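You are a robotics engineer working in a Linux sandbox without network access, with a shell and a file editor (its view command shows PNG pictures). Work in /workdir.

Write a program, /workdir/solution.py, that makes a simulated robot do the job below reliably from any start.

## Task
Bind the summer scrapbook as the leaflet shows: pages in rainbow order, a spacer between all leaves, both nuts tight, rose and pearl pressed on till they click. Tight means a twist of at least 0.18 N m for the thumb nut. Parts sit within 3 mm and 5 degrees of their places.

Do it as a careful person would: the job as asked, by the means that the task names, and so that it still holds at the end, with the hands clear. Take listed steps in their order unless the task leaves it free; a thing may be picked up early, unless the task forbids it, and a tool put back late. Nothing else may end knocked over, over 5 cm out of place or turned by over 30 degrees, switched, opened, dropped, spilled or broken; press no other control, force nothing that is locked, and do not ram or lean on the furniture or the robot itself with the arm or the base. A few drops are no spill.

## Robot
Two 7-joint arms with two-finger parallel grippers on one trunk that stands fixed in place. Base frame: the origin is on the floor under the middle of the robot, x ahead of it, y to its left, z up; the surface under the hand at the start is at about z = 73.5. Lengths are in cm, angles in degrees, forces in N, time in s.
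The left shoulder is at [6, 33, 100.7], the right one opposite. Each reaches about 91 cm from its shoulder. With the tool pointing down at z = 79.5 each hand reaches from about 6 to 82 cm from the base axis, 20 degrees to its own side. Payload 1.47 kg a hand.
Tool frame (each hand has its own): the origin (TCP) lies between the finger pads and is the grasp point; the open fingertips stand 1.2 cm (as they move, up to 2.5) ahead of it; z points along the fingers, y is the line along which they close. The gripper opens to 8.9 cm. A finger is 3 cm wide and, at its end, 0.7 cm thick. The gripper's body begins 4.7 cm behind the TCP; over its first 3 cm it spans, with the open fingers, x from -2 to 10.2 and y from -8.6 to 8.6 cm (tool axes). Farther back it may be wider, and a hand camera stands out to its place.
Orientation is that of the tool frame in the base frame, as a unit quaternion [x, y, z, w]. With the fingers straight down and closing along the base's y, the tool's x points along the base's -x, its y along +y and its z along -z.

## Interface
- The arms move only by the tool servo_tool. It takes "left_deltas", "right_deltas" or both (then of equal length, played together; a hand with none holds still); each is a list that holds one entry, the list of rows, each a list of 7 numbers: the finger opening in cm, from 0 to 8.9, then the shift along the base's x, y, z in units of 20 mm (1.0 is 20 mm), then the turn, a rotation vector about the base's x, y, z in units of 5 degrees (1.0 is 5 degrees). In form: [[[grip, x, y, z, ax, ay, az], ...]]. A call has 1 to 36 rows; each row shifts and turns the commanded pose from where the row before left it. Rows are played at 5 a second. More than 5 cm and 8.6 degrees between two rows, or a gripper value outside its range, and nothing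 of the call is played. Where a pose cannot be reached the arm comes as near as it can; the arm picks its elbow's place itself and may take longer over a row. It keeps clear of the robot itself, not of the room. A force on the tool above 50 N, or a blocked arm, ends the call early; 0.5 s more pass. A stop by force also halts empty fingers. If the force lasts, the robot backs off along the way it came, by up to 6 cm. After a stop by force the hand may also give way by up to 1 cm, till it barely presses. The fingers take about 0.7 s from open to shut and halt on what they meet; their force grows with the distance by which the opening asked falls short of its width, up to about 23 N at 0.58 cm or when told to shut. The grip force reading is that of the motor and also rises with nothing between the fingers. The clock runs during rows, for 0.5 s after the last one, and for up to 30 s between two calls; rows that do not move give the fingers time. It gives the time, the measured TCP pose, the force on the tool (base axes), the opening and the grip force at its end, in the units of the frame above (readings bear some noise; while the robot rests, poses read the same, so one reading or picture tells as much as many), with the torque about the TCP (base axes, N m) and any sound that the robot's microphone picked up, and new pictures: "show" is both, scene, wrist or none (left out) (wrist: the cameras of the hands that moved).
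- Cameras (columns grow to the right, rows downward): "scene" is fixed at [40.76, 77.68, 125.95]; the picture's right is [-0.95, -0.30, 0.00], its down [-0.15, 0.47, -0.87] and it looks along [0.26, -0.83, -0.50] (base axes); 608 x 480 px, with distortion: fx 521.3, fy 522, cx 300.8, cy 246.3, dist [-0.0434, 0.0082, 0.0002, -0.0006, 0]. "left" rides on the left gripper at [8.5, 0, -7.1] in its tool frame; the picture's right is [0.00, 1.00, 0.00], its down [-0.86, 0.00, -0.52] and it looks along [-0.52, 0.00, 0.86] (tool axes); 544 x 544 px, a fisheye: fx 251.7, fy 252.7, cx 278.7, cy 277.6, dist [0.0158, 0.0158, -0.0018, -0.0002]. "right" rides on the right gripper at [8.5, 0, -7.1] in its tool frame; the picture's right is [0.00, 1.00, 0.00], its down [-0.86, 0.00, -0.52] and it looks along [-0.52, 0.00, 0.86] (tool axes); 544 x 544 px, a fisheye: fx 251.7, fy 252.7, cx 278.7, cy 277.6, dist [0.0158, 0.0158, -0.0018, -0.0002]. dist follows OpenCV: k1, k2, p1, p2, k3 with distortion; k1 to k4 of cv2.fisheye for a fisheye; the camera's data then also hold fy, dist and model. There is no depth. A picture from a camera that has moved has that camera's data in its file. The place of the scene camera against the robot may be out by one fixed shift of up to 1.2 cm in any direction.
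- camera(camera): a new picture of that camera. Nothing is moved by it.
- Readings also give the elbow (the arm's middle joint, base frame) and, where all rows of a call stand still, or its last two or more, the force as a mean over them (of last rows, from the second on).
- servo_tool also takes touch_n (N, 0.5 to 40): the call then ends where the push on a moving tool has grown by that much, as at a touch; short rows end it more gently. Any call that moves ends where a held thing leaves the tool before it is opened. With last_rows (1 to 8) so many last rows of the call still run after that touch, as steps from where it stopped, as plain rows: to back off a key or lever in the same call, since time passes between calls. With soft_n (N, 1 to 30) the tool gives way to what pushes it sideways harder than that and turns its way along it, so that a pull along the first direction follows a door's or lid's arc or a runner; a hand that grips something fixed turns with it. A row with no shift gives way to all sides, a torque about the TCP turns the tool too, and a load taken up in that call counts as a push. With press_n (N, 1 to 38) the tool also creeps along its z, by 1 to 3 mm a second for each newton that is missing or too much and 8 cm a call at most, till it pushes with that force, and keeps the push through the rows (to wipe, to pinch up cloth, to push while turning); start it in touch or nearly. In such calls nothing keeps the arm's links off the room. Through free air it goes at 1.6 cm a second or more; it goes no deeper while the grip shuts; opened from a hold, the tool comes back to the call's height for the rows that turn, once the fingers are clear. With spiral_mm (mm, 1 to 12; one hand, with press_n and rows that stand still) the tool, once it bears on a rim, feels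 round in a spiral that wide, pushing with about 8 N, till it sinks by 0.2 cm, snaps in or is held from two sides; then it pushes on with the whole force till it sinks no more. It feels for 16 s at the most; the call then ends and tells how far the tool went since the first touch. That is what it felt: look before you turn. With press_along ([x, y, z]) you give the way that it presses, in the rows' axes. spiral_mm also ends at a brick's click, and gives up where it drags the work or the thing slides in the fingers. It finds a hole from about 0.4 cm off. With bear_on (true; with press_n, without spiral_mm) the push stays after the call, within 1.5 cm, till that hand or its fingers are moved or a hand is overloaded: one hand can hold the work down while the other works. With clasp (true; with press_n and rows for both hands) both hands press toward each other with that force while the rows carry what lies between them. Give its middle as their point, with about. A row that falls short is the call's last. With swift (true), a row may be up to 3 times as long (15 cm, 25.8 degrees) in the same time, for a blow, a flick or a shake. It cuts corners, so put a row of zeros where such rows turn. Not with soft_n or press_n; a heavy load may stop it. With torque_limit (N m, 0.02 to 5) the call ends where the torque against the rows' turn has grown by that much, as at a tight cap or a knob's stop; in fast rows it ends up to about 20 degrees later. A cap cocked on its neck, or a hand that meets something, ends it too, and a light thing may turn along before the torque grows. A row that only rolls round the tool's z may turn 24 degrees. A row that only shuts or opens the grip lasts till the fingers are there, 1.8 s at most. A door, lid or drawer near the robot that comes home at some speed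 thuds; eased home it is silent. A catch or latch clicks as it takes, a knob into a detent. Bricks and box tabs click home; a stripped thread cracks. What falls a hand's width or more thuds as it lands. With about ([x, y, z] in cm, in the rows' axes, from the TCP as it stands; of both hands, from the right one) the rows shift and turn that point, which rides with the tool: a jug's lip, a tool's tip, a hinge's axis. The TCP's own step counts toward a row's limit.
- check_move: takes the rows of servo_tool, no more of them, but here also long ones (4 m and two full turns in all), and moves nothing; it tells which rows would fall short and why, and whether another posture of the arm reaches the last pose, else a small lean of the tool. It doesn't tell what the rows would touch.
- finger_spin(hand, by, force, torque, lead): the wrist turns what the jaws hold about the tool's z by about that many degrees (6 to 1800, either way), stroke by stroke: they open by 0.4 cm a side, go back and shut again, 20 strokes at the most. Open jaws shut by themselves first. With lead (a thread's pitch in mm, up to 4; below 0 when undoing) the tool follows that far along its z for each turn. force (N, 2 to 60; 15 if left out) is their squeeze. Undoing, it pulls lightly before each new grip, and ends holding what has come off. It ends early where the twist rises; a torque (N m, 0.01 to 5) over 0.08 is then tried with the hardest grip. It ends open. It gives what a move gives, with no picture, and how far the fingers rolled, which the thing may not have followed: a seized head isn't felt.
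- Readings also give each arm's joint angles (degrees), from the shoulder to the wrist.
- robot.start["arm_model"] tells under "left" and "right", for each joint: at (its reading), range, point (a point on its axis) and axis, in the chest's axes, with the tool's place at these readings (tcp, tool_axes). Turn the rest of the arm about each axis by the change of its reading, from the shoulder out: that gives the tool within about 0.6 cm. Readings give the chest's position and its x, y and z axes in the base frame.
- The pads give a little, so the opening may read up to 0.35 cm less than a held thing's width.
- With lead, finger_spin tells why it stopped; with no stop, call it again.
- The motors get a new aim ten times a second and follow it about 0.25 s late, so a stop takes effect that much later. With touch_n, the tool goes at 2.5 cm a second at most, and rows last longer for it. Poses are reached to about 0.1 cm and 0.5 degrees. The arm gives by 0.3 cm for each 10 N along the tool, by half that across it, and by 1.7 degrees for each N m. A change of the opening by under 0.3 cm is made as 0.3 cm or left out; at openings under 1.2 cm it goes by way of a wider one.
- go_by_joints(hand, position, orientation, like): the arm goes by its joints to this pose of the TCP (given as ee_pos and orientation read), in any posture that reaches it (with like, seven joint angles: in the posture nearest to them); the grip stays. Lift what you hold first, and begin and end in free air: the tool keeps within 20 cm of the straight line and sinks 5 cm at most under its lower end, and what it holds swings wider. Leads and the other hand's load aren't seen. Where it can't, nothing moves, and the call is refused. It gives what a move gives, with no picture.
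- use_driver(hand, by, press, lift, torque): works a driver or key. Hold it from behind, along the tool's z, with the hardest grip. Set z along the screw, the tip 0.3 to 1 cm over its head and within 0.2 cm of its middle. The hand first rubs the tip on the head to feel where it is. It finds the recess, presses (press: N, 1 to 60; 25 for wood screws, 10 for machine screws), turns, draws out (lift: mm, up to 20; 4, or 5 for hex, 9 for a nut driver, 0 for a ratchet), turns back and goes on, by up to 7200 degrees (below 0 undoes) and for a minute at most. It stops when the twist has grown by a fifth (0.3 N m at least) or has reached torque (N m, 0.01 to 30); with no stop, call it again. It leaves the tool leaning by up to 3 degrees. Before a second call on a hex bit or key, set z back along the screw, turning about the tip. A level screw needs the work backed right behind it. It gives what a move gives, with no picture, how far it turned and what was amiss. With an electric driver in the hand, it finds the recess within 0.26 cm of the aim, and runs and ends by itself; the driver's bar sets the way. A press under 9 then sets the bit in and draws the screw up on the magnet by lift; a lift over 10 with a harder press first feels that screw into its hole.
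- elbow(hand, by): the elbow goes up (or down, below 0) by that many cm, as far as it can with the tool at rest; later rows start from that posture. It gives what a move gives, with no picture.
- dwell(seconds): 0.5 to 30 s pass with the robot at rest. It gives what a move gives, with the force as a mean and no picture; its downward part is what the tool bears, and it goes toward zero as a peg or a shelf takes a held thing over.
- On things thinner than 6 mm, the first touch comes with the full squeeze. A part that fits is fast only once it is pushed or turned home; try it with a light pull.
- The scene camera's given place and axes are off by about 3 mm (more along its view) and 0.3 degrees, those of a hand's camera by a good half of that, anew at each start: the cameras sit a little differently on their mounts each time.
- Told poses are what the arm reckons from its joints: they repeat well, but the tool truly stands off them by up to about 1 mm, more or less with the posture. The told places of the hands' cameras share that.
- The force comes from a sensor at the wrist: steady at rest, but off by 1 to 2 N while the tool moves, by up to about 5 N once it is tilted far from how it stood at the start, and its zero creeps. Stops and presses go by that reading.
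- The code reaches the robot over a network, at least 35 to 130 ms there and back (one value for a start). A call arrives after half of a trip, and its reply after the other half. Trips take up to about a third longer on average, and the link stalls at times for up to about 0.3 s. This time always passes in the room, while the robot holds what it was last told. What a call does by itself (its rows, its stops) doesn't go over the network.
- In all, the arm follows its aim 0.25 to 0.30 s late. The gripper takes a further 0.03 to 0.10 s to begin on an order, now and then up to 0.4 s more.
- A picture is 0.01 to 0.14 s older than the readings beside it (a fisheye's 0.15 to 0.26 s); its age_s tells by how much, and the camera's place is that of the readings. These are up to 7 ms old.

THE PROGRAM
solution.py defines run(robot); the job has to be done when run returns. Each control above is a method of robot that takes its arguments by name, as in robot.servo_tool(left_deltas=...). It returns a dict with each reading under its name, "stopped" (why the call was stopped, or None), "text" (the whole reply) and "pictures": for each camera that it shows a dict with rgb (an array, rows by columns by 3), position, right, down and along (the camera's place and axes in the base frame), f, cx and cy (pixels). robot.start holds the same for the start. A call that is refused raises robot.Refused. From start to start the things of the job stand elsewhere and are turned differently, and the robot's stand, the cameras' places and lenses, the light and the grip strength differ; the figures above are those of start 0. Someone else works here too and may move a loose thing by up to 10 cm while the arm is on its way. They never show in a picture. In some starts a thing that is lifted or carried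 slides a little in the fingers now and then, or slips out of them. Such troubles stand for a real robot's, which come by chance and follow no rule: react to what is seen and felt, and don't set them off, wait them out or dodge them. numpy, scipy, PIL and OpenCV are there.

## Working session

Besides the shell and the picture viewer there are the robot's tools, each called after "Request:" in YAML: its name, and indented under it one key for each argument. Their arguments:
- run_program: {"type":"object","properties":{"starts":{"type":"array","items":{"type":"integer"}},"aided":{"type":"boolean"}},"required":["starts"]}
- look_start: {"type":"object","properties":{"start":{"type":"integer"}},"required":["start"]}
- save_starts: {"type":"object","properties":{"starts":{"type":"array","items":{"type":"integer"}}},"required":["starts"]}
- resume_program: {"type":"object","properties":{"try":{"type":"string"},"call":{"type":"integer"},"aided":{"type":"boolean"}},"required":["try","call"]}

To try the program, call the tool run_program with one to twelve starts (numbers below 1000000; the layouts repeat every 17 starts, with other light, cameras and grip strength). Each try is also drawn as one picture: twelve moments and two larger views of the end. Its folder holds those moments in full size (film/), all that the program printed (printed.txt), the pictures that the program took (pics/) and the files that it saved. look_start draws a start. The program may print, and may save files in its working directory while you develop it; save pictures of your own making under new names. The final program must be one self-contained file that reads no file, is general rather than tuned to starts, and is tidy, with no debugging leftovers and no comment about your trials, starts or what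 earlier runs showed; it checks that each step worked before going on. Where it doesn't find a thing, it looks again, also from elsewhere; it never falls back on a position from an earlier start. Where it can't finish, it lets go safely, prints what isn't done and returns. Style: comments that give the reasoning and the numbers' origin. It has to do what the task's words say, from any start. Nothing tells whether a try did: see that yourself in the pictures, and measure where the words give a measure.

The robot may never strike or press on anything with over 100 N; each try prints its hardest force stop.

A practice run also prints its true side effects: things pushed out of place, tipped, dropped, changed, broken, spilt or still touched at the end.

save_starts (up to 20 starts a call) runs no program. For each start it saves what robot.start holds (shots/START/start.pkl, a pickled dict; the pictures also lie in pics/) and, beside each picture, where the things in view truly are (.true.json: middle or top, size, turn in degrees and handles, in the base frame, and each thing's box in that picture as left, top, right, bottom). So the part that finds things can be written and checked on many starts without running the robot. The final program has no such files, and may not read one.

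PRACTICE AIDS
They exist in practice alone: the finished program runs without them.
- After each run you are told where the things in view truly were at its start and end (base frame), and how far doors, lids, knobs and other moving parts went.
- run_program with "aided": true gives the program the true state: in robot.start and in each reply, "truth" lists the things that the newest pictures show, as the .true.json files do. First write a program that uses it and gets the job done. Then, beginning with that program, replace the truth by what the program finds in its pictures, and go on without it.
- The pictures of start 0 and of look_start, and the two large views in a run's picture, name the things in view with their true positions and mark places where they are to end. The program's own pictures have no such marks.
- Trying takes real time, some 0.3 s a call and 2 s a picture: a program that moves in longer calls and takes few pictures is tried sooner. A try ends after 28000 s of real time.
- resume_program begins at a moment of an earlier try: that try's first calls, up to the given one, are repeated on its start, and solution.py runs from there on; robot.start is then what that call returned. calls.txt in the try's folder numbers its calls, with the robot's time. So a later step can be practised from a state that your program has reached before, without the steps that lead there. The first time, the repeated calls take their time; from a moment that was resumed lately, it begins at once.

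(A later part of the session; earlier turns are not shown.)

```bash
cd /workdir/dev && cat src/65_pick.py && cat t16.py
```

```text
# ---------------------------------------------------------------------------
# Picking up and putting down.
# ---------------------------------------------------------------------------

def at_rest(sighting):
    """The part's pose, rid of what is likelier an error of the fit; None if it has to be laid anew."""
    shape, frame = sighting.shape, sighting.frame
    if isinstance(shape, Flat):
        return levelled(frame) if tilt_of(frame) < 3 else frame
    # With bare mat all round, a round part has nothing to lean on.
    bare = bare_share(circle(24) * (shape.radius + 0.4) + sighting.middle, sighting.views) > 0.95
    if tilt_of(frame) > (35 if bare else 8) or abs(sighting.middle[2] - shape.middle[2] - MAT_Z) > 0.3:
        return None
    return Sighting(shape, at_height(pose(sighting.middle), MAT_Z), sighting.views, (1, 1) + (0.001,) * 4, 0.3).frame


def push_clear(bench, sighting):
    """Pushes a part that leaves the fingers no room 3 cm out into the open, with the shut fingertips."""
    shape, middle, pushes = sighting.shape, sighting.middle, []
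    base, cloud = inverse(sighting.frame) @ pose(middle), apply(sighting.frame, shape.cloud) - middle
    # A round part may go any way, also along the book; a flat one goes square to its sides.
    square, step = (bench.book, 30) if isinstance(shape, Round) else (sighting.frame, 90)
    headings = yaw_of(square) + np.arange(0, 360, step)
    ways = np.array([facing(heading)[:, 0] for heading in headings])
    stances = [(0, -0.8), (180, 0.8), *itertools.product((-90, 90), (0, -1.1, 1.1))]  # edge on, or with a finger's back
    for heading, way in zip(headings, ways):
        behind = way * ((cloud @ way).min() - 1.2) + UP * (cloud[:, 2].min() + 0.1)
        holds = [Hold(arm, shape, (behind, heading + side, 0.0), lean, slide, base)
                 for arm, lean, (side, slide) in itertools.product(bench.arms, range(-30, 31, 10), stances)]
        track = np.vstack([apply(sighting.frame, shape.halo) + k * way for k in range(1, 6)])
        track = track[((track - middle) @ ways.T > (cloud @ ways.T).max(0)).any(1)]
        to_book = norm(middle + 3.5 * way - apply(bench.book, BACK.middle))
        cost = 300 * higher_ground(sighting, track) + 3 * max(0.0, 14 - to_book)
        pushes.append(cheapest(bench, sighting, holds, [(cost, shifted(sighting.frame, 3.5 * way))]))
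    hold = min(filter(None, pushes), key=lambda h: h.cost, default=None)
    if hold is None:
        raise Setback(f"the {shape.name} lies out of reach")
    arm, tool, shift = hold.arm, hold.tool_for(sighting.frame), (hold.goal - sighting.frame)[:3, 3]
    arm.opening, bench.failed = 0, [tool]  # should this push not help, the next goes another way
    bench.traces[shape].append(middle + shift)
    bench.go_over(arm, raised(tool))
    if arm.feel(shifted(tool, 1.5 * UP), step=0.5) or arm.feel(tool):
        arm.move(shifted(arm.aim, 0.1 * UP))
    arm.follow(arm.way([shifted(arm.aim, shift)], 0.3), touch_n=5)
    arm.move(raised(arm.aim))


def fetch(bench, seat):
    """Finds a loose part for this seat and takes it. Gives False if the part lay so that it had
    to be laid anew first: tipped over, cramped, or out of reach of the hand that can seat it."""
    def arm_for_lead(lead):
        hold = direct_hold(bench, lead, seat)
        return hold.arm if hold else bench.nearest_arm(lead.middle)

    sighting = first_found(bench.searches(seat.shape, arm_for_lead), seat.shape)
    frame, hold = at_rest(sighting), None
    if sum(apart(tool, pose(sighting.middle)) < 4 for tool in bench.failed) > 2:
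        push_clear(bench, sighting)
        return False
    if frame is not None:
        sighting.frame = frame
        hold = direct_hold(bench, sighting, seat)
    if hold is None or hold.cramped:
        other = righting_hold(bench, sighting)
        if other and not (hold and other.cramped):
            other.rest = other.goal
            pick_up(bench, sighting, other)
            let_go(bench)
            return False
    if hold is None:
        push_clear(bench, sighting)
        return False
    ordinary = tilt_of(frame) < 3 and sighting.bottom < MAT_Z + 2
    hold.rest = frame if ordinary else shifted(levelled(frame), free_spot(bench, sighting) - sighting.middle)
    pick_up(bench, sighting, hold)
    return True


def last_look(bench, sighting, arm):
    """The part's pose as seen from just over it, for somebody may have moved it meanwhile."""
    shape, view = sighting.shape, bench.look(arm)
    checks = (Sighting(shape, sighting.frame, [view], (1, 1, 0.1, 1, 1, 3), reach) for reach in (0.25, 0.6))
    if any(check.support > 0.55 and norm(check.middle - sighting.middle) < 0.8 for check in checks):
        if isinstance(shape, Flat):
            return at_rest(Sighting(shape, sighting.frame, [*sighting.views, view], shape.spreads, 0.4))
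    elif norm(bench.doubted - sighting.middle) > 0.5:
        # If it is then found at the same place again, it only shows badly from here.
        bench.doubted = sighting.middle
        raise Setback(f"the {shape.name} has moved")
    return sighting.frame


def pick_up(bench, sighting, hold):
    """Takes the part and lifts it to travelling height."""
    shape, arm, tool = hold.shape, hold.arm, hold.tool_for(sighting.frame)
    back_off = sighting.frame[:3, :3] @ hold.back_off
    leads = bench.leads.setdefault(shape, [])
    leads.insert(0, sighting)
    arm.opening = min(hold.width + PLAY, WIDEST)
    with bench.trying(tool):
        bench.go_over(arm, above(shifted(tool, back_off)))
        if arm.feel(shifted(tool, back_off), step=0.5):
            raise Setback(f"something is in the way over the {shape.name}")
    source = last_look(bench, sighting, arm)
    tool = hold.tool_for(source)
    with bench.trying(tool):
        arm.follow(arm.way([shifted(tool, back_off), tool], 0.15), touch_n=3)
        if (arm.tool - tool)[:3, 3] @ unit(back_off) > hold.slack:
            raise Setback(f"the fingers do not get down beside the {shape.name}")
        bench.hold = hold
        arm.grip(hold.width - SQUEEZE)
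        if not hold.firm:
            raise Setback(f"the fingers missed the {shape.name}")
    leads.remove(sighting)
    hold.held = inverse(arm.tool) @ source
    hold.held[1, 3] -= apply(hold.held, hold.spot)[1]  # the jaws have centred it
    # A part that leans is levelled only once it is clear of everything.
    top = raised(hold.tool_for(levelled(source)) if tilt_of(source) < 20 else arm.aim)
    arm.move(shifted(arm.aim, 0.5 * UP), shifted(arm.aim, 2 * UP), bench.within_reach(arm, top, 0.3))


def remeasure(hold, view):
    """Follows a part that has slid between the pads. They keep it square to their closing line."""
    if not hold.firm:
        raise Setback(f"the {hold.shape.name} slipped out of the fingers")
    if hold.shape in (ROSE, PEARL):
        return  # half hidden, their soft outlines tell less than the pick did
    # Mostly it has not moved; a wider search has to fit clearly better to be believed.
    refine = 0.25 if isinstance(hold.shape, Flat) and not hold.measured else 0.002
    best = None
    for spread, swing, reach in ((refine, 0.2, 0.25), (0.3, 1, 0.3), (0.6, 5, 0.6), (1.2, 15, 1.2)):
        spreads = (spread, min(spread, 0.2), spread, min(spread, 0.3), swing, min(spread, 0.3))
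        sighting = Sighting(hold.shape, hold.held, [view.from_tool()], spreads, reach)
        if best is None or sighting.support > best.support + 0.1:
            best = sighting
    if best.support < 0.5:
        raise Setback(f"the {hold.shape.name} does not show in the fingers")
    hold.held, hold.measured = best.frame, True


def release(bench):
    """Opens only a little, for the parts on the cover stand close together."""
    hold, bench.hold = bench.hold, None
    bench.traces[hold.shape].append(apply(hold.arm.tool @ hold.held, hold.shape.middle))
    hold.arm.grip(hold.width + 0.6)
    hold.arm.move(shifted(hold.arm.aim, UP), above(shifted(hold.arm.aim, UP)))


def let_go(bench):
    """Takes what the hand still carries to its resting place, lowers it until it touches, and lets go."""
    hold = bench.hold
    if hold is None:
        return
    if hold.firm and hold.rest is not None:
        arm, tool = hold.arm, hold.tool_for(hold.rest)
        # Should the hand not get there, the part is put down where it is.
        with contextlib.suppress(Setback):
            bench.go_over(arm, pose(above(arm.aim)[:3, 3], tool[:3, :3]))
            arm.move(raised(tool))
        with contextlib.suppress(Setback):
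            if hold.firm and not arm.feel(at_height(arm.aim, tool[2, 3] + 2), step=0.4):
                arm.feel(at_height(arm.aim, tool[2, 3] - 2))
    release(bench)


@contextlib.contextmanager
def attempt(bench):
    """A stretch of work that a setback ends early, and with an empty hand."""
    try:
        yield
    except Setback as setback:
        print(setback)
        with contextlib.suppress(Setback):
            let_go(bench)


from ds2 import *
st=pickle.load(open('/workdir/shots/16/start.pkl','rb'))
class R: start=st
import rp
class Stop(Exception): pass
def hd(b,s,h):
    if not h: return None
    a=h.tool_for(s.frame); g=h.tool_for(h.goal); dep=overlap(b.bulk,inverse(b.book)@a,gripper_boxes(h.width+PLAY)[1:]+WRIST_BOXES)
    return '%s w%.1f cost %.0f %s tips%s att%s dep%.2f clut%.0f > %s t%.0f'%(h.arm.side,h.width,h.cost,'CR'*bool(h.cramped),apply(a,[0,0,finger_reach(h.width)])-s.middle,np.round(attitude(a)),dep,clutter(s,a,h.width),apply(h.goal,s.shape.middle),tilt_of(h.goal))
for i in (127,128,131,140,152,153,154,156)+tuple(k for k,o in enumerate(D) if o['r']=='041_start74' and o['ns'][0] in (117,122,127,181)):
    o=D[i]; sh=SH[o['name']]; vs=views(o); t=(truths(o) or [np.array([65.9,-10.8,75.3])])[-1]; ro=min(o['rough'],key=lambda r:norm(apply(r,sh.middle)-t))
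    s=identify(sh,ro,vs)
    if not s: print(i,'none'); continue
    b=Bench(R); b.book=o['book']; b.filled=seats[:o['filled']]
    t0=time.time(); print(i,sh.name,apply(inverse(b.book),s.middle),'t%.0f'%tilt_of(s.frame),s.frame[:3,2],b.height); print('   hold',hd(b,s,righting_hold(b,s)),'%.1fs'%(time.time()-t0))
    def go(arm,tool): raise Stop(sys._getframe(1).f_locals['hold'])
    b.go_over=go
    try: push_clear(b,s)
    except Stop as e: print('   push',hd(b,s,e.args[0]))
    except Setback as e: print('   push',e)
```

```bash
cd /workdir/dev && cat src/05_head.py src/10_geometry.py src/15_gripper.py src/20_parts.py
```

```text
"""Binds the summer scrapbook.

Onto the back cover's two posts go a spacer and a page in turn, red to violet, then a last spacer,
the front cover, the binding bar and the two thumb nuts. The nuts are turned tight, and the rose
and the pearl are pressed onto the cover's pegs until they click.

Everything is found with the hand cameras, by fitting the parts' known outlines to the pictures.
Each part is looked at once more in its seat before the next is fetched. One that was moved or has
slipped out of the fingers is searched for, stood upright if need be, and taken again.
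"""

import collections
import contextlib
import copy
import functools
import itertools

import cv2
import numpy as np
from scipy.spatial.transform import Rotation

# ---------------------------------------------------------------------------
# Geometry. Poses are 4 x 4 matrices; lengths are in cm, angles in degrees.
# ---------------------------------------------------------------------------

UP = np.array([0.0, 0.0, 1.0])


def norm(v):
    return float(np.linalg.norm(v))


def unit(v):
    v = np.asarray(v, float)
    return v / (np.linalg.norm(v, axis=-1, keepdims=True) + 1e-12)


def turn(vector):
    """The rotation matrix of a rotation vector."""
    return Rotation.from_rotvec(np.asarray(vector, float), degrees=True).as_matrix()


def turn_vector(matrix):
    return Rotation.from_matrix(matrix).as_rotvec(degrees=True)


def turn_between(a, b):
    """The shortest rotation vector that takes direction a to direction b."""
    axis = np.cross(a, b)
    return unit(axis) * np.degrees(np.arctan2(norm(axis), np.dot(a, b)))


def pose(position=(0, 0, 0), axes=np.eye(3)):
    result = np.eye(4)
    result[:3, :3], result[:3, 3] = axes, position
    return result


def inverse(frame):
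    return pose(-frame[:3, :3].T @ frame[:3, 3], frame[:3, :3].T)


def apply(frame, points):
    return np.asarray(points, float) @ frame[:3, :3].T + frame[:3, 3]


def shifted(frame, shift):
    return pose(frame[:3, 3] + shift, frame[:3, :3])


def at_height(frame, z):
    return shifted(frame, UP * (z - frame[2, 3]))


def nudged(frame, step):
    """The frame shifted by step[:3] and turned about its own origin by step[3:6]."""
    return pose(frame[:3, 3] + step[:3], turn(step[3:6]) @ frame[:3, :3])


def spun(frame, angle):
    """The frame turned about its own z."""
    return frame @ pose(axes=turn(angle * UP))


def difference(a, b):
    """The step that nudges frame a to frame b."""
    return np.append(b[:3, 3] - a[:3, 3], turn_vector(b[:3, :3] @ a[:3, :3].T))


def tilt_of(frame):
    return float(np.degrees(np.arccos(np.clip(frame[2, 2], -1, 1))))


def levelled(frame):
    return pose(frame[:3, 3], turn(turn_between(frame[:3, 2], UP)) @ frame[:3, :3])


def yaw_of(frame):
    return float(np.degrees(np.arctan2(frame[1, 0], frame[0, 0])))


def apart(a, b):
    """The distance between two frames as seen from above."""
    return norm(a[:2, 3] - b[:2, 3])


def circle(count):
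    angle = np.arange(count) * 2 * np.pi / count
    return np.stack([np.cos(angle), np.sin(angle), 0 * angle], 1)


def box_points(xs, ys, zs, step):
    """A grid of points that fills a box, its corners included."""
    spans = [np.linspace(a, b, int(np.ceil(abs(b - a) / step)) + 1) for a, b in (xs, ys, zs)]
    return np.stack(np.meshgrid(*spans), -1).reshape(-1, 3)


def within(points, box):
    """Which points lie inside a box, given by its range along each axis."""
    low, high = np.transpose(box)
    return ((points > low) & (points < high)).all(-1)


def overlap(boxes, frame, others):
    """How deep any of the boxes reaches into any of the others, which are given in `frame`; below 0
    they are apart. Two boxes that are apart are so along an edge of one, or across an edge of each."""
    axes = frame[:3, :3].T
    ways = np.vstack([np.eye(3), axes, *np.cross(np.eye(3)[:, None], axes)])
    ways = unit(ways[np.linalg.norm(ways, axis=1) > 0.01]).T
    distances = abs((np.mean(boxes, 2)[:, None] - apply(frame, np.mean(others, 2))) @ ways)
    widths = (np.ptp(boxes, 2) @ abs(ways))[:, None] + np.ptp(others, 2) @ abs(axes @ ways)
    return (widths / 2 - distances).min(2).max()


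# ---------------------------------------------------------------------------
# The gripper. Its heading is the compass direction of the tool's x, the camera's side.
# ---------------------------------------------------------------------------

WIDEST = 8.9
FINGER_HALF_WIDTH = 1.5
# Boxes (x, y, z ranges in the tool's frame) round the gripper's body, the camera on its stalk and the wrist.
WRIST_BOXES = [((-2, 2.1), (-8.6, 8.6), (-14, -4.7)), ((2, 10.5), (-3, 3), (-14, -4.7)),
               ((-5, 5), (-5, 5), (-30, -12))]
WRIST_CORNERS = np.vstack([box_points(*box, 20) for box in WRIST_BOXES])
STEEPEST = 55  # the tool's largest tilt; beyond it the wrist comes down on the table


def finger_reach(gap):
    """How far the fingertips stand ahead of the TCP: they swing on 5.5 cm links."""
    return np.sqrt(5.5 ** 2 - ((gap - 1.75) / 2) ** 2) - 3.0


def gripper_boxes(gap):
    """Boxes round the palm and round each finger's tip, shank and links."""
    tip, half = finger_reach(gap), gap / 2
    boxes = [((-2, 2.1), (-9, 9), (-5.2, -4.6))]
    for side in (-1, 1):
        boxes += [((-1.6, 1.6), sorted((side * (half - 0.1), side * (half + 1.0))), (tip - 2, tip + 0.1)),
                  ((-1.6, 1.6), sorted((side * (half - 0.1), side * (half + 1.7))), (tip - 4, tip - 1.4)),
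                  ((-1.9, 1.9), sorted((side * (half - 0.1), side * (half + 4.5))), (-5, tip - 3.8))]
    return boxes


def facing(heading, lean=0.0):
    """Tool axes with the fingers down, their tips leaning toward the heading."""
    return turn(UP * heading) @ turn([0, -lean, 0]) @ np.diag([1.0, -1.0, -1.0])


def attitude(tool):
    """The tool's lean (a level rotation vector, x and y) and its heading."""
    lean = turn_between(-UP, tool[:3, 2])
    return np.array([lean[0], lean[1], yaw_of(turn(-lean) @ tool[:3, :3])])


# ---------------------------------------------------------------------------
# The kit. Sizes were measured on the parts with the hand cameras.
# ---------------------------------------------------------------------------

POST_SPAN = 6.0      # between the two posts, and between the holes of every flat part
HOLE_RADIUS = 0.32
POST_RADIUS = 0.26
POST_HEIGHT = 7.05   # over the back cover's face
THREAD_LENGTH = 1.2  # the thinner end of a post; the shaft under it makes a ledge
TABLE_Z = 73.5       # as given; heights are measured from here on
MAT_Z = TABLE_Z + 0.9
MAT_EDGE = 13.0      # from the book's middle line to the mat's far edge

# Colours as (ln R/G, ln B/G) against the grey mat, which cancels light and colour cast; then how
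# much each varies in strength (with gloss and shade) and in hue.
PAINTS = {
    "red": (0.78, -0.05, 0.25, 0.085), "orange": (0.43, -0.51, 0.20, 0.075),
    "yellow": (0.12, -0.57, 0.20, 0.075), "green": (-0.35, -0.48, 0.20, 0.075),
    "blue": (-0.24, 0.30, 0.14, 0.06), "violet": (0.20, 0.31, 0.14, 0.06),
    "teal": (-0.23, -0.05, 0.095, 0.05), "tan": (0.25, -0.31, 0.075, 0.06),
    "brass": (0.21, -0.77, 0.22, 0.10), "rose": (0.52, 0.115, 0.15, 0.08),
    "pearl": (0.07, -0.155, 0.055, 0.04), "white": (0.05, -0.06, 0.055, 0.04),
}


def likeness(tint, paint):
    """How well tints (two colour ratios and the brightness against the mat) suit a paint, 0 to 1."""
    *target, strength, hue = PAINTS[paint]
    # Shade washes a colour out, to half its strength at half the mat's brightness.
    along, miss = unit(target), tint[..., :2] / np.clip(1.07 + 0.7 * tint[..., 2:], 0.5, 1) - target
    like = np.exp(-0.5 * ((miss @ along / strength) ** 2 + (miss @ [-along[1], along[0]] / hue) ** 2))
    if paint in ("white", "pearl"):
        like = like * np.clip((tint[..., 2] - 0.1) / 0.25, 0, 1)
    return like


def rectangle_edges(xs, ys, z, spare):
    """Points and outward normals along a rectangle, leaving out `spare` at the corners."""
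    points, normals = [], []
    for end, sign in ((0, -1), (1, 1)):
        along_y = box_points((xs[end],) * 2, (ys[0] + spare, ys[1] - spare), (z, z), 0.25)
        along_x = box_points((xs[0] + spare, xs[1] - spare), (ys[end],) * 2, (z, z), 0.25)
        points += [along_y, along_x]
        normals += [np.tile([sign, 0.0, 0.0], (len(along_y), 1)), np.tile([0.0, sign, 0.0], (len(along_x), 1))]
    return np.vstack(points), np.vstack(normals)


class Flat:
    """A strip or a leaf. Its origin lies on its upper face midway between the holes, x runs
    through the holes and y points to the spine. A leaf bears a raised block (photo or title)."""

    spreads = (1, 1, 1, 3, 3, 5)

    def __init__(self, name, paint, width, ys, thickness, block=None, corner=0.25):
        self.name, self.paint, self.thickness, self.block = name, paint, thickness, block
        self.xs, self.ys = (-width / 2, width / 2), ys
        self.zs = (-thickness, block[2] if block else 0.0)
        self.middle = np.array([0.0, np.mean(ys), 0.0])
        self.radius = norm([width / 2, (ys[1] - ys[0]) / 2])
        self.cloud = box_points(self.xs, ys, self.zs, 20)
        self.yaws = np.arange(0, 360 if block else 180, 5)
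        rim = circle(20)
        self.rims = [(*rectangle_edges(self.xs, ys, 0, corner), thickness, paint)]
        self.halo = self.rims[0][0] + 0.6 * self.rims[0][1]
        self.rims += [(rim * HOLE_RADIUS + [x, 0, 0], -rim, 0.0, paint) for x in (-POST_SPAN / 2, POST_SPAN / 2)]
        if block:
            self.rims.append((*rectangle_edges(*block, 0.25), block[2], "white"))
        face = box_points((0.3 - width / 2, width / 2 - 0.3), (ys[0] + 0.3, ys[1] - 0.3), (0, 0), 0.5)
        bare = np.hypot(abs(face[:, 0]) - POST_SPAN / 2, face[:, 1]) > 0.6
        if block:
            bare &= ((abs(face[:, 0] - np.mean(block[0])) > np.ptp(block[0]) / 2 + 0.5)
                     | (abs(face[:, 1] - np.mean(block[1])) > np.ptp(block[1]) / 2 + 0.5))
        self.face = face[bare]
        # Where it can be held: (lowest place of the fingertips, heading of the tool, width).
        # The rounded fingertips ride over so low a wall unless they reach down to its foot.
        if block:
            # A leaf is wider than the jaws open, so it is held by its block.
            spot = (np.mean(block[0]), np.mean(block[1]), 0)
            self.holds = [(spot, heading, np.ptp(block[heading % 180 == 0])) for heading in (0, 90, 180, 270)]
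        else:
            self.holds = [((0, 0, -0.62), heading, np.ptp(ys)) for heading in (0, 180)]

    def on_posts(self):
        """The same part without its holes, which the posts hide."""
        part = copy.copy(self)
        part.rims = self.rims[:1] + self.rims[3:]
        return part

    def postures(self, frame):
        """The poses that a rough one may stand for: a leaf turned round, or a strip rolled."""
        centre = pose(self.middle)
        others = ([0, 0, 90], [0, 0, 180], [0, 0, 270]) if self.block else ([45, 0, 0], [90, 0, 0], [135, 0, 0])
        return [frame] + [frame @ centre @ pose(axes=turn(other)) @ inverse(centre) for other in others]

    def outlines(self, eye):
        """The edges as seen from `eye`: points, tangents, outward normals, visible wall, paint."""
        elevation = unit(eye - self.middle)[2]
        if abs(elevation) < 0.55:
            # So nearly edge on, neither holes nor block show. The two ends are judged on their own.
            outline = silhouette(box_points(self.xs, self.ys, (-self.thickness, 0), 20), eye, 0.2)
            x = outline[0][:, 0] / (self.xs[1] - 0.5)
            for part in (abs(x) <= 1, x < -1, x > 1):
                yield *(some[part] for some in outline), np.zeros(part.sum()), self.paint
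            return
        for points, normals, wall, paint in self.rims[:3 if elevation < 0 else 4]:
            facing = np.sum((eye - points) * normals, 1) > 0
            yield points - self.thickness * UP * (elevation < 0), np.cross(UP, normals), normals, wall * facing, paint


def silhouette(points, eye, step):
    """The outline of a convex cloud as seen from `eye`: points, tangents and outward normals."""
    ahead = unit(points.mean(0) - eye)
    across = unit(np.cross(ahead, [0.83, 0.55, 0.09]))
    rays = points - eye
    flat = np.stack([rays @ across, rays @ np.cross(ahead, across)], 1) / (rays @ ahead)[:, None]
    order = cv2.convexHull((flat * 1000).astype(np.float32), returnPoints=False)[:, 0]
    order = np.append(order, order[0])
    lengths = np.linalg.norm(np.diff(flat[order], axis=0), axis=1) * norm(points.mean(0) - eye)
    run = np.append(0, np.cumsum(lengths))
    stops = np.arange(0, run[-1], step)

    def along(s):
        return np.stack([np.interp(s % run[-1], run, points[order, i]) for i in range(3)], 1)

    outline = along(stops)
    tangents = unit(along(stops + step / 2) - along(stops - step / 2))
    normals = unit(np.cross(tangents, outline - eye))
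    normals *= np.sign(np.sum(normals * (outline - points.mean(0)), 1))[:, None]
    return outline, tangents, normals


class Round:
    """A nut or an ornament; its origin is the middle of its foot. It is given by rings (radius,
    height): those of its body, of a band that stands out from the side, and of the edges on its
    two ends, where a bore's radius is below 0. Seen from above, all under `crown` is lost in shade."""

    block = None
    yaws = (0,)
    spreads = (1, 1, 0.5, 0.1, 0.1, 0.01)

    def __init__(self, name, paint, body, band=(), foot=(), top=(), crown=0.0):
        self.name, self.paint, self.foot, self.top, self.crown = name, paint, foot, top, crown
        self.radius = max(r for r, _ in body)
        self.xs = self.ys = (-self.radius, self.radius)
        self.zs = (0.0, body[-1][1])
        self.middle = UP * self.zs[1] / 2
        self.solids = [np.vstack([circle(48) * r + UP * z for r, z in rings]) for rings in (body, band) if rings]
        self.cloud = np.vstack(self.solids)
        self.face = np.vstack([circle(12) * self.radius * k for k in (0.4, 0.7)]) + UP * 0.75 * self.zs[1]
        self.halo = circle(24) * (self.radius + 0.6) + self.middle
        self.holds = [((0, 0, 0.25), heading, 2 * self.radius) for heading in range(0, 360, 15)]

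    def on_posts(self):
        return self

    def postures(self, frame):
        """Upright, leaning, on its side and upside down, which its colour alone does not tell apart."""
        tips = [[0, 0, 0], *(30 * circle(6)), *(90 * circle(10)), *(150 * circle(4)), [180, 0, 0]]
        return [pose(apply(frame, self.middle), turn(tip)) @ pose(-self.middle) for tip in tips]

    def outlines(self, eye):
        rim, elevation = circle(40), unit(eye - self.middle)[2]
        end = () if abs(elevation) < 0.35 else self.top if elevation > 0 else self.foot
        for radius, z in end:
            yield rim * radius + UP * z, np.cross(UP, rim), rim, np.zeros(len(rim)), self.paint
        for solid in self.solids[:0 if end else 1 if abs(elevation) > 0.25 else 2]:
            points, tangents, normals = silhouette(solid[solid[:, 2] >= self.crown * (elevation > 0.6)], eye, 0.12)
            yield points, tangents, normals, np.zeros(len(points)), self.paint


class Posts:
    """What shows of the two posts over a stack that is `covered` high, in the back cover's frame."""

    def __init__(self, covered):
        self.covered, self.xs = covered, (-POST_SPAN / 2, POST_SPAN / 2)
        self.middle = UP * (covered + POST_HEIGHT) / 2
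        rings = ((POST_RADIUS, covered - 1), (POST_RADIUS, POST_HEIGHT - 0.08), (POST_RADIUS - 0.07, POST_HEIGHT))
        self.cloud = np.vstack([circle(32) * r + UP * z for r, z in rings])

    def outlines(self, eye):
        for x in self.xs:
            points, tangents, normals = silhouette(self.cloud + [x, 0, 0], eye, 0.05)
            shows = points[:, 2] > self.covered + 0.2
            yield points[shows], tangents[shows], normals[shows], np.zeros(shows.sum()), "brass"


PHOTO = ((-2.6, 2.6), (-10.4, -3.4), 0.6)
BACK = Flat("back cover", "teal", 10.4, (-12.2, 1.2), 0.3, PHOTO).on_posts()
FRONT = Flat("front cover", "teal", 10.4, (-12.2, 1.2), 0.3, ((0.4, 4.0), (-10.3, -4.0), 0.6))
PAGES = [Flat(paint + " page", paint, 9.8, (-11.5, 0.9), 0.2, PHOTO)
         for paint in ("red", "orange", "yellow", "green", "blue", "violet")]
SPACER = Flat("spacer", "tan", 9.2, (-0.8, 0.8), 0.6, corner=0.15)
BAR = Flat("binding bar", "brass", 9.2, (-0.8, 0.8), 0.4, corner=0.5)
NUT = Round("thumb nut", "brass", ((1.26, 0.3), (1.26, 1.4)), band=((0.66, 0), (0.66, 0.3)),
            foot=((1.26, 0.3), (-0.29, 0), (0.66, 0)), top=((1.26, 1.4), (-0.29, 1.4)))
ROSE = Round("rose", "rose", ((1.16, 0), (1.16, 0.7), (1.26, 1.15), (0.7, 1.55)), band=((1.16, 0), (1.16, 0.75)),
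             foot=((1.16, 0), (-0.27, 0)))
PEARL = Round("pearl", "pearl", ((1.17, 0), (1.17, 0.9), (1.0, 1.25), (0.6, 1.48), (0.05, 1.58)),
              foot=((1.16, 0), (-0.27, 0)), crown=0.7)
PEG = Round("peg", "brass", ((0.2, 0), (0.2, 1.0)), top=((0.2, 1.0),))


class Seat:
    """Where a part belongs, in the back cover's frame, and how it may be turned there. The part
    meets the ends of its posts or its peg `entry` over that place and is safely on them at `safe`.
    The landmark, at its own place, is what shows best where they stand."""

    def __init__(self, shape, place, turns, entry, safe, landmark, landmark_place):
        self.shape, self.place, self.turns, self.entry, self.safe = shape, pose(place), turns, entry, safe
        self.landmark, self.landmark_place = landmark, pose(landmark_place)


def leaflet_order():
    """The seats in the order of the leaflet's pictures, from the back cover up."""
    height, any_turn = 0.0, range(0, 360, 15)
    for shape in [part for leaf in PAGES + [FRONT] for part in (SPACER, leaf)] + [BAR]:
        entry = POST_HEIGHT - height
        # Safe is past the ledge; the fingertips reach under the thin bar, though, and stop it sooner.
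        safe = 0.4 if shape is BAR else max(entry - THREAD_LENGTH - 0.4, 0.2)
        yield Seat(shape, (0, 0, height + shape.thickness), (0,) if shape.block else (0, 180),
                   entry, safe, Posts(height), (0, 0, 0))
        height += shape.thickness
    # A nut takes the thread with 0.35 cm of the post inside it. The first hides an end of the bar,
    # so it serves as the second's landmark itself.
    far, near = ((x, 0, POST_HEIGHT - 0.35) for x in (POST_SPAN / 2, -POST_SPAN / 2))
    yield Seat(NUT, far, any_turn, 0.45, 0.05, BAR.on_posts(), (0, 0, height))
    yield Seat(NUT, near, any_turn, 0.45, 0.05, NUT, far)
    # The rose goes on the front cover's peg next to the spine, the pearl on the outer one.
    for shape, y in ((ROSE, -5.07), (PEARL, -9.42)):
        place = (-2.8, y, height - BAR.thickness)
        yield Seat(shape, place, any_turn, PEG.zs[1] + 0.3, 0.6, PEG, place)
```

```bash
cd /workdir/dev && cat src/30_vision.py src/40_arm.py
```

```text
# ---------------------------------------------------------------------------
# Seeing: a template search finds a part, a fit of its edges gives its pose.
# ---------------------------------------------------------------------------

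def tint_of(rgb):
    level = np.log(rgb + 4.0)
    return np.stack([level[..., 0] - level[..., 1], level[..., 2] - level[..., 1], level.mean(-1)], -1)


def sample(image, pixels):
    """The image at pixel positions given as an array of shape (rows, columns, 2)."""
    pixels = pixels.astype(np.float32)
    return cv2.remap(image, pixels[..., 0], pixels[..., 1], cv2.INTER_LINEAR)


class View:
    """A picture of a hand camera. `mount` corrects the camera's told place."""

    def __init__(self, picture, tool, gap, mount, grey=None):
        self.lens = picture
        axes = np.array([picture["right"], picture["down"], picture["along"]], float).T
        self.told = pose(picture["position"], Rotation.from_matrix(axes).as_matrix())
        self.camera, self.tool = self.told @ mount, tool
        self.rgb = cv2.GaussianBlur(np.asarray(picture["rgb"], np.float32), (0, 0), 0.6)
        self.clear = self._clear_pixels(gap)
        self.grey = self._mat_tint(grey)
        self.roof = None  # the frame of the book's uppermost leaf, where that may hide a part

    def _clear_pixels(self, gap):
        """1 where the picture shows neither the lens's rim nor the gripper."""
        clear = np.zeros(self.rgb.shape[:2], np.uint8)
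        cv2.circle(clear, (int(self.lens["cx"]), int(self.lens["cy"])), int(1.1 * self.lens["f"]), 1, -1)
        for box in gripper_boxes(gap):
            pixels = self.project(apply(self.tool, box_points(*box, 2.0)))
            cv2.fillConvexPoly(clear, cv2.convexHull(pixels.astype(np.int32)), 0)
        return clear.astype(np.float32)

    def _mat_tint(self, grey):
        """The mat's tint. A camera keeps its colour cast from picture to picture, but not its exposure."""
        x, y, _ = self.tool[:3, 3]
        pixels = self.project(box_points((x - 16, x + 16), (y - 16, y + 16), (MAT_Z, MAT_Z), 0.25))[:, None]
        tints = tint_of(sample(self.rgb, pixels))[self.shows(pixels)]
        if grey is None:
            # The mat has the commonest tint under the hand among those that a cast can explain.
            steps = np.linspace(-0.2, 0.2, 41)
            counts = np.histogram2d(tints[:, 0], tints[:, 1], [steps, steps])[0]
            grey = steps[list(np.unravel_index(cv2.GaussianBlur(counts, (0, 0), 2).argmax(), counts.shape))] + 0.005
        near = np.linalg.norm(tints[:, :2] - grey, axis=1) < 0.04
        # With no mat in sight, the wood stands in for it; it is about a third lighter.
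        return np.append(grey, np.median(tints[near, 2]) if near.mean() > 0.05 else np.median(tints[:, 2]) - 0.3)

    def from_tool(self):
        """The same picture with the tool's frame as the world, to measure a held thing."""
        view = copy.copy(self)
        view.camera, view.tool = inverse(self.tool) @ self.camera, np.eye(4)
        return view

    def project(self, points, camera=None):
        x, y, z = np.moveaxis(apply(inverse(self.camera if camera is None else camera), points), -1, 0)
        off_axis = np.hypot(x, y) + 1e-9
        angle = np.minimum(np.arctan2(off_axis, z), 1.7)
        k, square = self.lens["dist"], angle ** 2
        scale = angle * (1 + square * (k[0] + square * (k[1] + square * (k[2] + square * k[3])))) / off_axis
        return np.stack([self.lens["cx"] + self.lens["f"] * x * scale,
                         self.lens["cy"] + self.lens["fy"] * y * scale], -1)

    def tints(self, pixels):
        return tint_of(sample(self.rgb, pixels)) - self.grey

    def shows(self, pixels):
        return sample(self.clear, pixels) > 0.99

    def hides(self, points):
        """Which points lie behind the book: the lines of sight to them pass through its uppermost leaf."""
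        if self.roof is None:
            return np.zeros(len(points), bool)
        eye, points = (apply(inverse(self.roof), p) for p in (self.camera[:3, 3], points))
        crossings = eye + (points - eye) * eye[2] / (eye[2] - points[:, 2:])
        return (points[:, 2] < -0.6) & within(crossings[:, :2], (BACK.xs, BACK.ys))


class Edges:
    """Where a shape's edges lie in a view, each sought up to `reach` cm from where `frame` puts it."""

    STEP = 0.5  # pixels between the samples across an edge

    def __init__(self, view, shape, frame, reach):
        eye = apply(inverse(frame), view.camera[:3, 3])
        span = max(2.5, reach * view.lens["f"] / norm(eye - shape.middle))
        # A block's white border has a second edge 3 mm inside, so it serves only for the fine fit.
        found = [self._seek(view, frame, span, *outline) for outline in shape.outlines(eye)
                 if len(outline[0]) and (reach < 0.13 or outline[-1] != "white")]
        self.view, self.rim = view, np.repeat(np.arange(len(found)), [len(f[0]) for f in found])
        self.points, self.pixels, self.normals, self.weights, self.seen = (np.concatenate(f) for f in zip(*found))

    def _seek(self, view, frame, span, points, tangents, outward, wall, paint):
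        pixels = view.project(apply(frame, points))
        along = unit(view.project(apply(frame, points + 0.02 * tangents)) - pixels)
        normals = np.stack([along[:, 1], -along[:, 0]], 1)
        normals *= np.sign(np.sum(normals * (view.project(apply(frame, points + 0.02 * outward)) - pixels), 1))[:, None]
        count = int(span / self.STEP) + 4
        offsets = np.arange(-count, count + 1) * self.STEP
        lines = pixels[:, None] + offsets[None, :, None] * normals[:, None]
        colour = sum(sample(view.rgb, lines + k * along[:, None]) for k in (-1, 0, 1)) / 3
        # The pages are patterned in their own colour at two thirds of its strength.
        tints = tint_of(colour) - view.grey
        like = np.maximum(likeness(tints, paint), likeness(1.5 * tints, paint))
        slope = np.linalg.norm(colour[:, 4:] - colour[:, :-4], axis=2) / np.exp(view.grey[2])
        before, here, after = slope[:, 1:-3], slope[:, 2:-2], slope[:, 3:-1]
        inside, outside = like[:, :-8], like[:, 8:]
        offsets = offsets[4:-4]
        # The true edge is a peak of the slope with the part's paint on its inner side only.
        merit = (np.sqrt(here) * (0.15 + inside) * np.clip(0.5 + inside - outside, 0.3, 1)
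                 * np.exp(-0.7 * (offsets / span) ** 2) * ((here >= before) & (here > after) & (here > 0.06)))
        rows, best = np.arange(len(points)), merit.argmax(1)
        a, b, c = before[rows, best], here[rows, best], after[rows, best]
        place = offsets[best] + self.STEP * np.clip(0.5 * (a - c) / np.minimum(a - 2 * b + c, -1e-9), -1, 1)
        # A wall that shows beside an edge blurs into it, so such an edge counts for less.
        blur = abs(np.sum((view.project(apply(frame, points - wall[:, None] * UP)) - pixels) * normals, 1))
        seen = view.shows(lines[:, [count - 4, count + 4]]).all(1) & ~view.hides(apply(frame, points))
        pixels = pixels + place[:, None] * normals
        usable = seen & (merit[rows, best] > 0) & view.shows(pixels[:, None])[:, 0]
        return points, pixels, normals, usable * np.minimum(1, b / 0.2) / (1 + np.minimum(blur, 2.5)), seen

    def misses(self, frame, camera=None):
        """By how many pixels each found edge lies outside the shape's."""
        return np.sum((self.pixels - self.view.project(apply(frame, self.points), camera)) * self.normals, 1)


def solve(misses, weights, start, spreads, width):
    """Robust Gauss-Newton. Misses far over `width` pixels are outliers; `spreads` is how far
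    each unknown is expected to lie from zero."""
    x = np.array(start, float)
    for _ in range(3):
        miss = misses(x)
        slopes = np.stack([(misses(x + step) - miss) / 1e-3 for step in 1e-3 * np.eye(len(x))], 1)
        trust = weights ** 2 / (1 + (miss / width) ** 2) ** 2
        x -= np.linalg.solve(slopes.T @ (slopes * trust[:, None]) + np.diag(spreads ** -2.0),
                             slopes.T @ (trust * miss) + x / spreads ** 2)
    return x


class Sighting:
    """A shape's pose fitted to its edges in some views, starting from `frame`. `spreads` says how
    far it may shift (x, y, z) and turn (about x, y, z); `reach` how far off the guess may be."""

    def __init__(self, shape, frame, views, spreads, reach=0.6):
        centre = pose(shape.middle)

        def moved(x):
            return nudged(frame @ centre, x) @ inverse(centre)

        # The seventh unknown is how many pixels blur and glare have grown the shape all round.
        x, spreads = np.zeros(7), np.append(spreads, 0.15)
        for share, width in ((1, 8), (0.7, 4), (0.4, 2), (0.2, 1.2), (0.1, 1)):
            edges = [Edges(view, shape, moved(x), share * reach) for view in views]
            weights = np.concatenate([e.weights for e in edges])

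            def misses(x):
                return np.concatenate([e.misses(moved(x)) for e in edges]) - x[6]

            x = solve(misses, weights, x, spreads, width)
        seen, rim = np.concatenate([e.seen for e in edges]), np.concatenate([e.rim for e in edges])
        fits = (weights > 0) & (abs(misses(x)) < 1.3)
        self.shape, self.frame, self.views = shape, moved(x), views
        self.in_view = seen.mean()
        self.support = fits.sum() / max(seen.sum(), 1)
        self.weakest = min((fits[seen & (rim == i)].mean() for i in set(rim) if seen[rim == i].mean() > 0.5), default=0)
        # Each rim in each view counts for or against the pose, as it fits better or worse than by chance.
        rim = np.concatenate([e.rim + 10 * i for i, e in enumerate(edges)])
        self.evidence = sum(fits[seen & (rim == i)].mean() - 0.6 for i in set(rim[seen])) / len(views)

    @property
    def middle(self):
        return apply(self.frame, self.shape.middle)

    @property
    def bottom(self):
        return apply(self.frame, self.shape.cloud)[:, 2].min()

    def merit(self):
        """High where the edges fit and the part's paint fills them and ends at them."""
        cloud, paint = apply(self.frame, self.shape.cloud), self.shape.paint
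        outlines = [silhouette(cloud, view.camera[:3, 3], 0.3) for view in self.views]
        outside = paint_share(paint, [points + 0.6 * normals for points, _, normals in outlines], self.views)
        return self.support * (self.painted - outside)

    @property
    def painted(self):
        return paint_share(self.shape.paint, [apply(self.frame, self.shape.face)] * len(self.views), self.views)


def paint_share(paint, point_sets, views):
    """How many of the points, each set in its own view, show that paint, 0 to 1."""
    tints = []
    for points, view in zip(point_sets, views):
        pixels = view.project(points)[None]
        tints.append(view.tints(pixels)[view.shows(pixels) & ~view.hides(points)])
    like = likeness(np.vstack(tints), paint)
    return float(like.mean()) if len(like) else 0.0


def recognise(shape, guess, view):
    """The sighting of a part that lies about at `guess`, or None if it is not there."""
    sighting = Sighting(shape, guess, [view], shape.spreads)
    if sighting.in_view > 0.5 and sighting.support > 0.6 and sighting.weakest > 0.4 and sighting.merit > 0.22:
        return sighting
    return None


def is_mat(tints):
    return (np.linalg.norm(tints[..., :2], axis=-1) < 0.07) & (tints[..., 2] < 0.28)


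def bare_share(points, views):
    """How many of the points lie over bare mat, 0 to 1. What stands nearby hides it from some sides only."""
    pixels = [view.project(points * [1, 1, 0] + MAT_Z * UP)[:, None] for view in views]
    shown = [view.shows(p) for view, p in zip(views, pixels)]
    return np.mean(sum(is_mat(view.tints(p)) & s for view, p, s in zip(views, pixels, shown)) > 0.3 * sum(shown))


class TopView:
    """A view laid flat on the level plane at height z; rows run along x, columns along y."""

    def __init__(self, view, centre, half, z, cell=0.2):
        self.cell, self.z, self.corner = cell, z, np.asarray(centre[:2]) - half
        steps = np.arange(int(2 * half / cell) + 1) * cell
        x, y = np.meshgrid(self.corner[0] + steps, self.corner[1] + steps, indexing="ij")
        self.points = np.stack([x, y, np.full_like(x, z)], -1)
        pixels = view.project(self.points)
        self.rgb, self.shown = sample(view.rgb, pixels), view.shows(pixels)
        self.tints = tint_of(self.rgb) - view.grey
        self.rgb = self.rgb / np.float32(np.exp(view.grey[2]))

    def edge_field(self):
        """Each edge's direction as a doubled angle, so that light to dark equals dark to light."""
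        gx, gy = (cv2.Sobel(self.rgb, cv2.CV_32F, *order) / 8 for order in ((0, 1), (1, 0)))
        field = np.stack([(gx * gx - gy * gy).sum(2), (2 * gx * gy).sum(2)], -1)
        field /= (gx * gx + gy * gy).sum(2)[..., None] + 0.1 ** 2
        inner = cv2.erode(self.shown.astype(np.uint8), np.ones((3, 3), np.uint8))
        return cv2.GaussianBlur(field * inner[..., None], (0, 0), 0.8)


def likely_poses(shape, view, centre, half, z, count):
    """Level poses, with the middle at height z near `centre`, whose paint and outline suit the view."""
    top = TopView(view, centre, half + shape.radius + 0.4, z)
    like = (likeness(top.tints, shape.paint) * top.shown).astype(np.float32)
    if (like > 0.4).sum() < len(shape.face):
        return []
    layers = [like, *np.moveaxis(top.edge_field(), -1, 0).copy()]
    rims = list(shape.outlines(shape.middle + 100 * UP))
    rim, outward = (np.vstack([r[i] for r in rims]) for i in (0, 2))
    size = int(shape.radius / top.cell) + 4

    def stamp(points, values, axes):
        cells = np.rint((points - shape.middle) @ axes.T / top.cell).astype(int) + size
        kernel = np.zeros((2 * size + 1,) * 2, np.float32)
        np.add.at(kernel, (cells[:, 0], cells[:, 1]), values / len(points))
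        return kernel

    scores = []
    for yaw in shape.yaws:
        axes = turn(UP * yaw)
        nx, ny, _ = (outward @ axes.T).T
        kernels = (stamp(shape.face, 1.0, axes) - stamp(shape.halo, 0.6, axes),
                   stamp(rim, nx * nx - ny * ny, axes), stamp(rim, 2 * nx * ny, axes))
        paint, *lines = (cv2.filter2D(layer, -1, kernel, borderType=cv2.BORDER_CONSTANT)
                         for layer, kernel in zip(layers, kernels))
        scores.append(np.maximum(paint, 0) * (0.15 + np.maximum(sum(lines), 0)))
    score, which = np.max(scores, 0), np.argmax(scores, 0)
    score[(abs(top.points[..., :2] - centre[:2]) > half).any(-1)] = 0
    poses = []
    while len(poses) < count and score.max() > 0.05:
        cell = np.unravel_index(score.argmax(), score.shape)
        frame = pose(top.points[cell], turn(UP * shape.yaws[which[cell]])) @ pose(-shape.middle)
        poses.append(frame)
        x, y, _ = np.moveaxis(apply(inverse(frame), top.points), -1, 0)
        score[(abs(x) < shape.xs[1] + 0.4) & (y > shape.ys[0] - 0.4) & (y < shape.ys[1] + 0.4)] = 0
    return poses


def rough_poses(shape, views, cells):
    """Poses in any attitude, somewhere in the cells, that the part's paint suggests in all the views."""
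    maps = [cv2.GaussianBlur(likeness(tint_of(view.rgb) - view.grey, shape.paint).astype(np.float32), (0, 0), 1.5)
            for view in views]

    def paint(points):
        pixels = [view.project(points) for view in views]
        shown = [view.shows(p) for view, p in zip(views, pixels)]
        return sum(sample(m, p) * s for m, p, s in zip(maps, pixels, shown)) / np.maximum(sum(shown), 2)

    def contrast(places, turns):
        inside, outside = (paint(places[:, None] + (p[::len(p) // 60 + 1] - shape.middle) @ turns.transpose(0, 2, 1))
                           for p in (shape.face, shape.halo))
        return inside.mean(1) - 0.6 * outside.mean(1)

    dice = np.random.default_rng(0)
    for _ in range(6):
        weights = np.concatenate([paint(some[None])[0] for some in np.array_split(cells, 4)]).astype(float) ** 4
        if weights.max() < 0.3 ** 4:
            return
        # Random poses are laid through the painted places, and the best of them climb to a better fit.
        turns = Rotation.random(6000, dice).as_matrix()
        turns[turns[:, 2, 2] < 0] *= [1, -1, -1]
        anchors = dice.choice(shape.face - shape.middle, len(turns))
        places = dice.choice(cells, len(turns), p=weights / weights.sum()) - (turns @ anchors[..., None])[..., 0]
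        scores = contrast(places, turns)
        for keep, stride in [(600, 1.0)] * 10 + [(200, 0.6)] * 20 + [(60, 0.25)] * 30:
            best = np.argsort(-scores)[:keep]
            places, turns, scores = places[best], turns[best], scores[best]
            new_places = places + dice.normal(0, 0.5 * stride, places.shape)
            new_turns = turn(dice.normal(0, 12 * stride, places.shape)) @ turns
            new_scores = contrast(new_places, new_turns)
            better = new_scores > scores
            places[better], turns[better], scores[better] = new_places[better], new_turns[better], new_scores[better]
        frame = pose(places[scores.argmax()], turns[scores.argmax()]) @ pose(-shape.middle)
        if scores.max() > 0.15:
            yield frame
        # Its paint is wiped from the maps, so that the next round finds something else.
        for view, painted in zip(views, maps):
            pixels = view.project(apply(frame, np.vstack([shape.cloud, shape.halo])))
            cv2.fillConvexPoly(painted, cv2.convexHull(pixels.astype(np.int32)), 0)


def best_fit(shape, rough, views):
    """The best of the sightings that a rough pose may lead to."""
    def best_first(frames, reach):
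        fits = [Sighting(shape, frame, views, (1, 1, 1, 15, 15, 15), reach) for frame in frames]
        return sorted(fits, key=lambda s: -s.evidence - s.merit / 2 - 0.03 * s.frame[2, 2])

    # The paint shows best on the lit upper side, so a rough pose tends to hover over the mat.
    frames = shape.postures(rough)
    drops = [apply(frame, shape.cloud)[:, 2].min() - MAT_Z for frame in frames]
    frames += [shifted(frame, -drop * UP) for frame, drop in zip(frames, drops) if 0.2 < drop < 2]
    frames = [s.frame for s in best_first(frames, 0.8)[:4]]
    if shape in (SPACER, BAR):  # a strip's two faces are alike
        frames = [f if f[2, 2] > 0 else f @ pose(-shape.thickness * UP, turn([180, 0, 0])) for f in frames]
    return best_first(frames, 0.5)[0]


def identify(shape, rough, views):
    """The sighting that a rough pose leads to, or None if it was a look-alike."""
    best = best_fit(shape, rough, views)
    # A free fit to chance edges reaches a support of nearly 0.7; a leaf, though, is told by its paint.
    fits = best.support > (0.6 if shape.block else 0.7) and best.weakest > 0.35 and best.merit > 0.25
    return best if fits and best.in_view > 0.45 and best.bottom > TABLE_Z - 0.4 else None


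def camera_mount(sightings, views):
    """The correction of a camera's told place under which all views agree on where the parts lie."""
    x = np.zeros(7 + 6 * len(sightings))
    # The mount is said to be off by about 2 mm and 0.2 degrees.
    spreads = np.array([0.2] * 6 + [0.15] + [2, 2, 2, 5, 5, 5] * len(sightings))

    def frames(x):
        return [nudged(s.frame, step) for s, step in zip(sightings, x[7:].reshape(-1, 6))]

    for reach, width in ((0.6, 8), (0.4, 4), (0.25, 2), (0.1, 1), (0.1, 1)):
        for view in views:
            view.camera = view.told @ nudged(np.eye(4), x)
        edges = [[Edges(view, s.shape, frame, reach) for view in views] for s, frame in zip(sightings, frames(x))]

        def misses(x):
            mount = nudged(np.eye(4), x)
            return np.concatenate([e.misses(frame, e.view.told @ mount)
                                   for row, frame in zip(edges, frames(x)) for e in row]) - x[6]

        x = solve(misses, np.concatenate([e.weights for row in edges for e in row]), x, spreads, width)
    return nudged(np.eye(4), x)


# ---------------------------------------------------------------------------
# Moving one arm.
# ---------------------------------------------------------------------------

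GIVE = 0.015  # of the arm across the tool, in cm for each newton, as given
FELL_SHORT = "it fell short"


class Setback(Exception):
    """A step went wrong in a way that another attempt may put right."""


class Missing(Exception):
    """A part is nowhere on the bench, so the book cannot be finished."""


def path(start, end, step):
    """Poses from start to end, at most `step` cm and 8 degrees apart. The heading never passes
    through 180 degrees, where the wrist's last joint has its stop."""
    first, change = attitude(start), attitude(end) - attitude(start)
    shift = end[:3, 3] - start[:3, 3]
    count = int(np.ceil(max(norm(shift) / step, (norm(change[:2]) + abs(change[2])) / 8, 1) - 1e-6))
    poses = []
    for share in np.arange(1, count + 1) / count:
        x, y, heading = first + share * change
        poses.append(pose(start[:3, 3] + share * shift, turn([x, y, 0]) @ facing(heading)))
    return poses


class Arm:
    """Rows add to the pose last commanded, so the arm keeps that pose as its `aim`."""

    def __init__(self, robot, side):
        self.robot, self.side, self.reply = robot, side, robot.start
        self.offset = np.zeros(3)  # from where the arm reckons to be to where it is
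        self.sign = 1 if side == "left" else -1
        self.shoulder = np.add(robot.start["chest position"], robot.start["arm_model"][side]["point"][0])
        self.home = pose([40, 52 * self.sign, TABLE_Z + 26], facing(0))
        self.aim, self.opening = self.tool, min(self.gap, WIDEST)
        self.mount, self.grey, self.parked, self.clicks = np.eye(4), None, False, 0

    @property
    def tool(self):
        return pose(self.reading("ee_pos") + self.offset, Rotation.from_quat(self.reading("orientation")).as_matrix())

    @property
    def gap(self):
        return self.reading("finger_gap")

    @property
    def force(self):
        return np.array(self.reading("wrist_force"))

    def reading(self, name):
        return self.reply[f"{self.side}_{name}"]

    def bearing(self, point):
        return float(np.degrees(np.arctan2(point[1] - self.shoulder[1], point[0] - self.shoulder[0])))

    def spare_reach(self, tool):
        """How much farther the arm could stretch. From the arm's model: the wrist lies 24.7 cm
        behind the TCP and 7.6 cm beside the tool's axis, at most 64.9 cm from the shoulder."""
        stretch = tool[:3, 3] - 24.7 * tool[:3, 2] - self.shoulder
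        along = stretch @ tool[:3, 2]
        return 64.9 - np.hypot(along, norm(stretch - along * tool[:3, 2]) - 7.6)

    def wrist_turn(self, tool):
        """How far the wrist's last joint is from the middle of its range."""
        return abs(yaw_of(tool) - self.bearing(tool[:3, 3]))

    def command(self, control, **arguments):
        try:
            self.reply = getattr(self.robot, control)(**arguments)
        except self.robot.Refused as refusal:
            raise Setback(f"the {self.side} arm refused a move: {refusal}") from refusal
        self.clicks += any(sound in str(self.reply.get("heard")) for sound in ("snap", "click"))

    def park(self):
        """Out of the other arm's way, and in the posture that has every joint near mid-range."""
        self.command("go_by_joints", hand=self.side, position=self.home[:3, 3].tolist(), like=[0, 0, 0, 120, 0, 60, 0],
                     orientation=Rotation.from_matrix(self.home[:3, :3]).as_quat().tolist())
        self.aim, self.parked = self.tool, True

    def follow(self, poses, **options):
        """Plays one row for each pose. Gives the reason if the tool did not get to the last."""
        self.parked = False
        for first in range(0, len(poses), 36):
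            rows, aim = [], self.aim
            for target in poses[first:first + 36]:
                # The robot rounds each row to 0.01 cm and degrees; left to it, that would add up.
                step = np.round(difference(aim, target), 2)
                rows.append([float(self.opening), *(step / [2, 2, 2, 5, 5, 5]).tolist()])
                aim = nudged(aim, step)
            self.command("servo_tool", **{self.side + "_deltas": [rows]}, **options)
            short = norm(difference(aim, self.tool) / [1, 1, 1, 8, 8, 8]) > 0.5
            self.aim = self.tool if self.reply["stopped"] or short or "press_n" in options else aim
            if self.reply["stopped"] or short:
                return self.reply["stopped"] or FELL_SHORT
        return None

    def way(self, targets, step):
        return [p for start, end in zip([self.aim, *targets], targets) for p in path(start, end, step)]

    def move(self, *targets, step=3.0):
        """Through free air. The two still rows let the arm settle before a picture is taken."""
        stopped = self.follow(self.way(targets, step) + [targets[-1]] * 2)
        if stopped == FELL_SHORT and norm(difference(self.tool, targets[-1])[:3]) < 2:
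            # An aim that was read off while something pushed the hand aside is wrong by that much.
            stopped = self.follow(self.way(targets[-1:], step) + [targets[-1]] * 2)
        if stopped:
            raise Setback(f"the {self.side} hand did not arrive: {stopped}")
        # Part of the miss is chance and part is a lasting offset, which this takes out by degrees.
        self.aim = nudged(self.aim, 0.5 * difference(self.aim, self.tool))

    def feel(self, target, step=0.1):
        """Toward the target until the tool touches something; 3 N lies just over the sensor's noise."""
        stopped = self.follow(self.way([target], step), touch_n=3)
        if stopped and "left the tool" in stopped:
            raise Setback(f"the part slipped out of the {self.side} hand")
        return bool(stopped)

    def grip(self, opening):
        self.opening = float(np.clip(opening, 0, WIDEST))
        self.follow([self.aim] * 2)

    def look(self):
        picture = self.robot.camera(camera=self.side)["pictures"][self.side]
        picture = dict(picture, position=picture["position"] + self.offset)
        view = View(picture, self.tool, self.gap, self.mount, self.grey)
        self.grey = view.grey[:2]
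        return view
```

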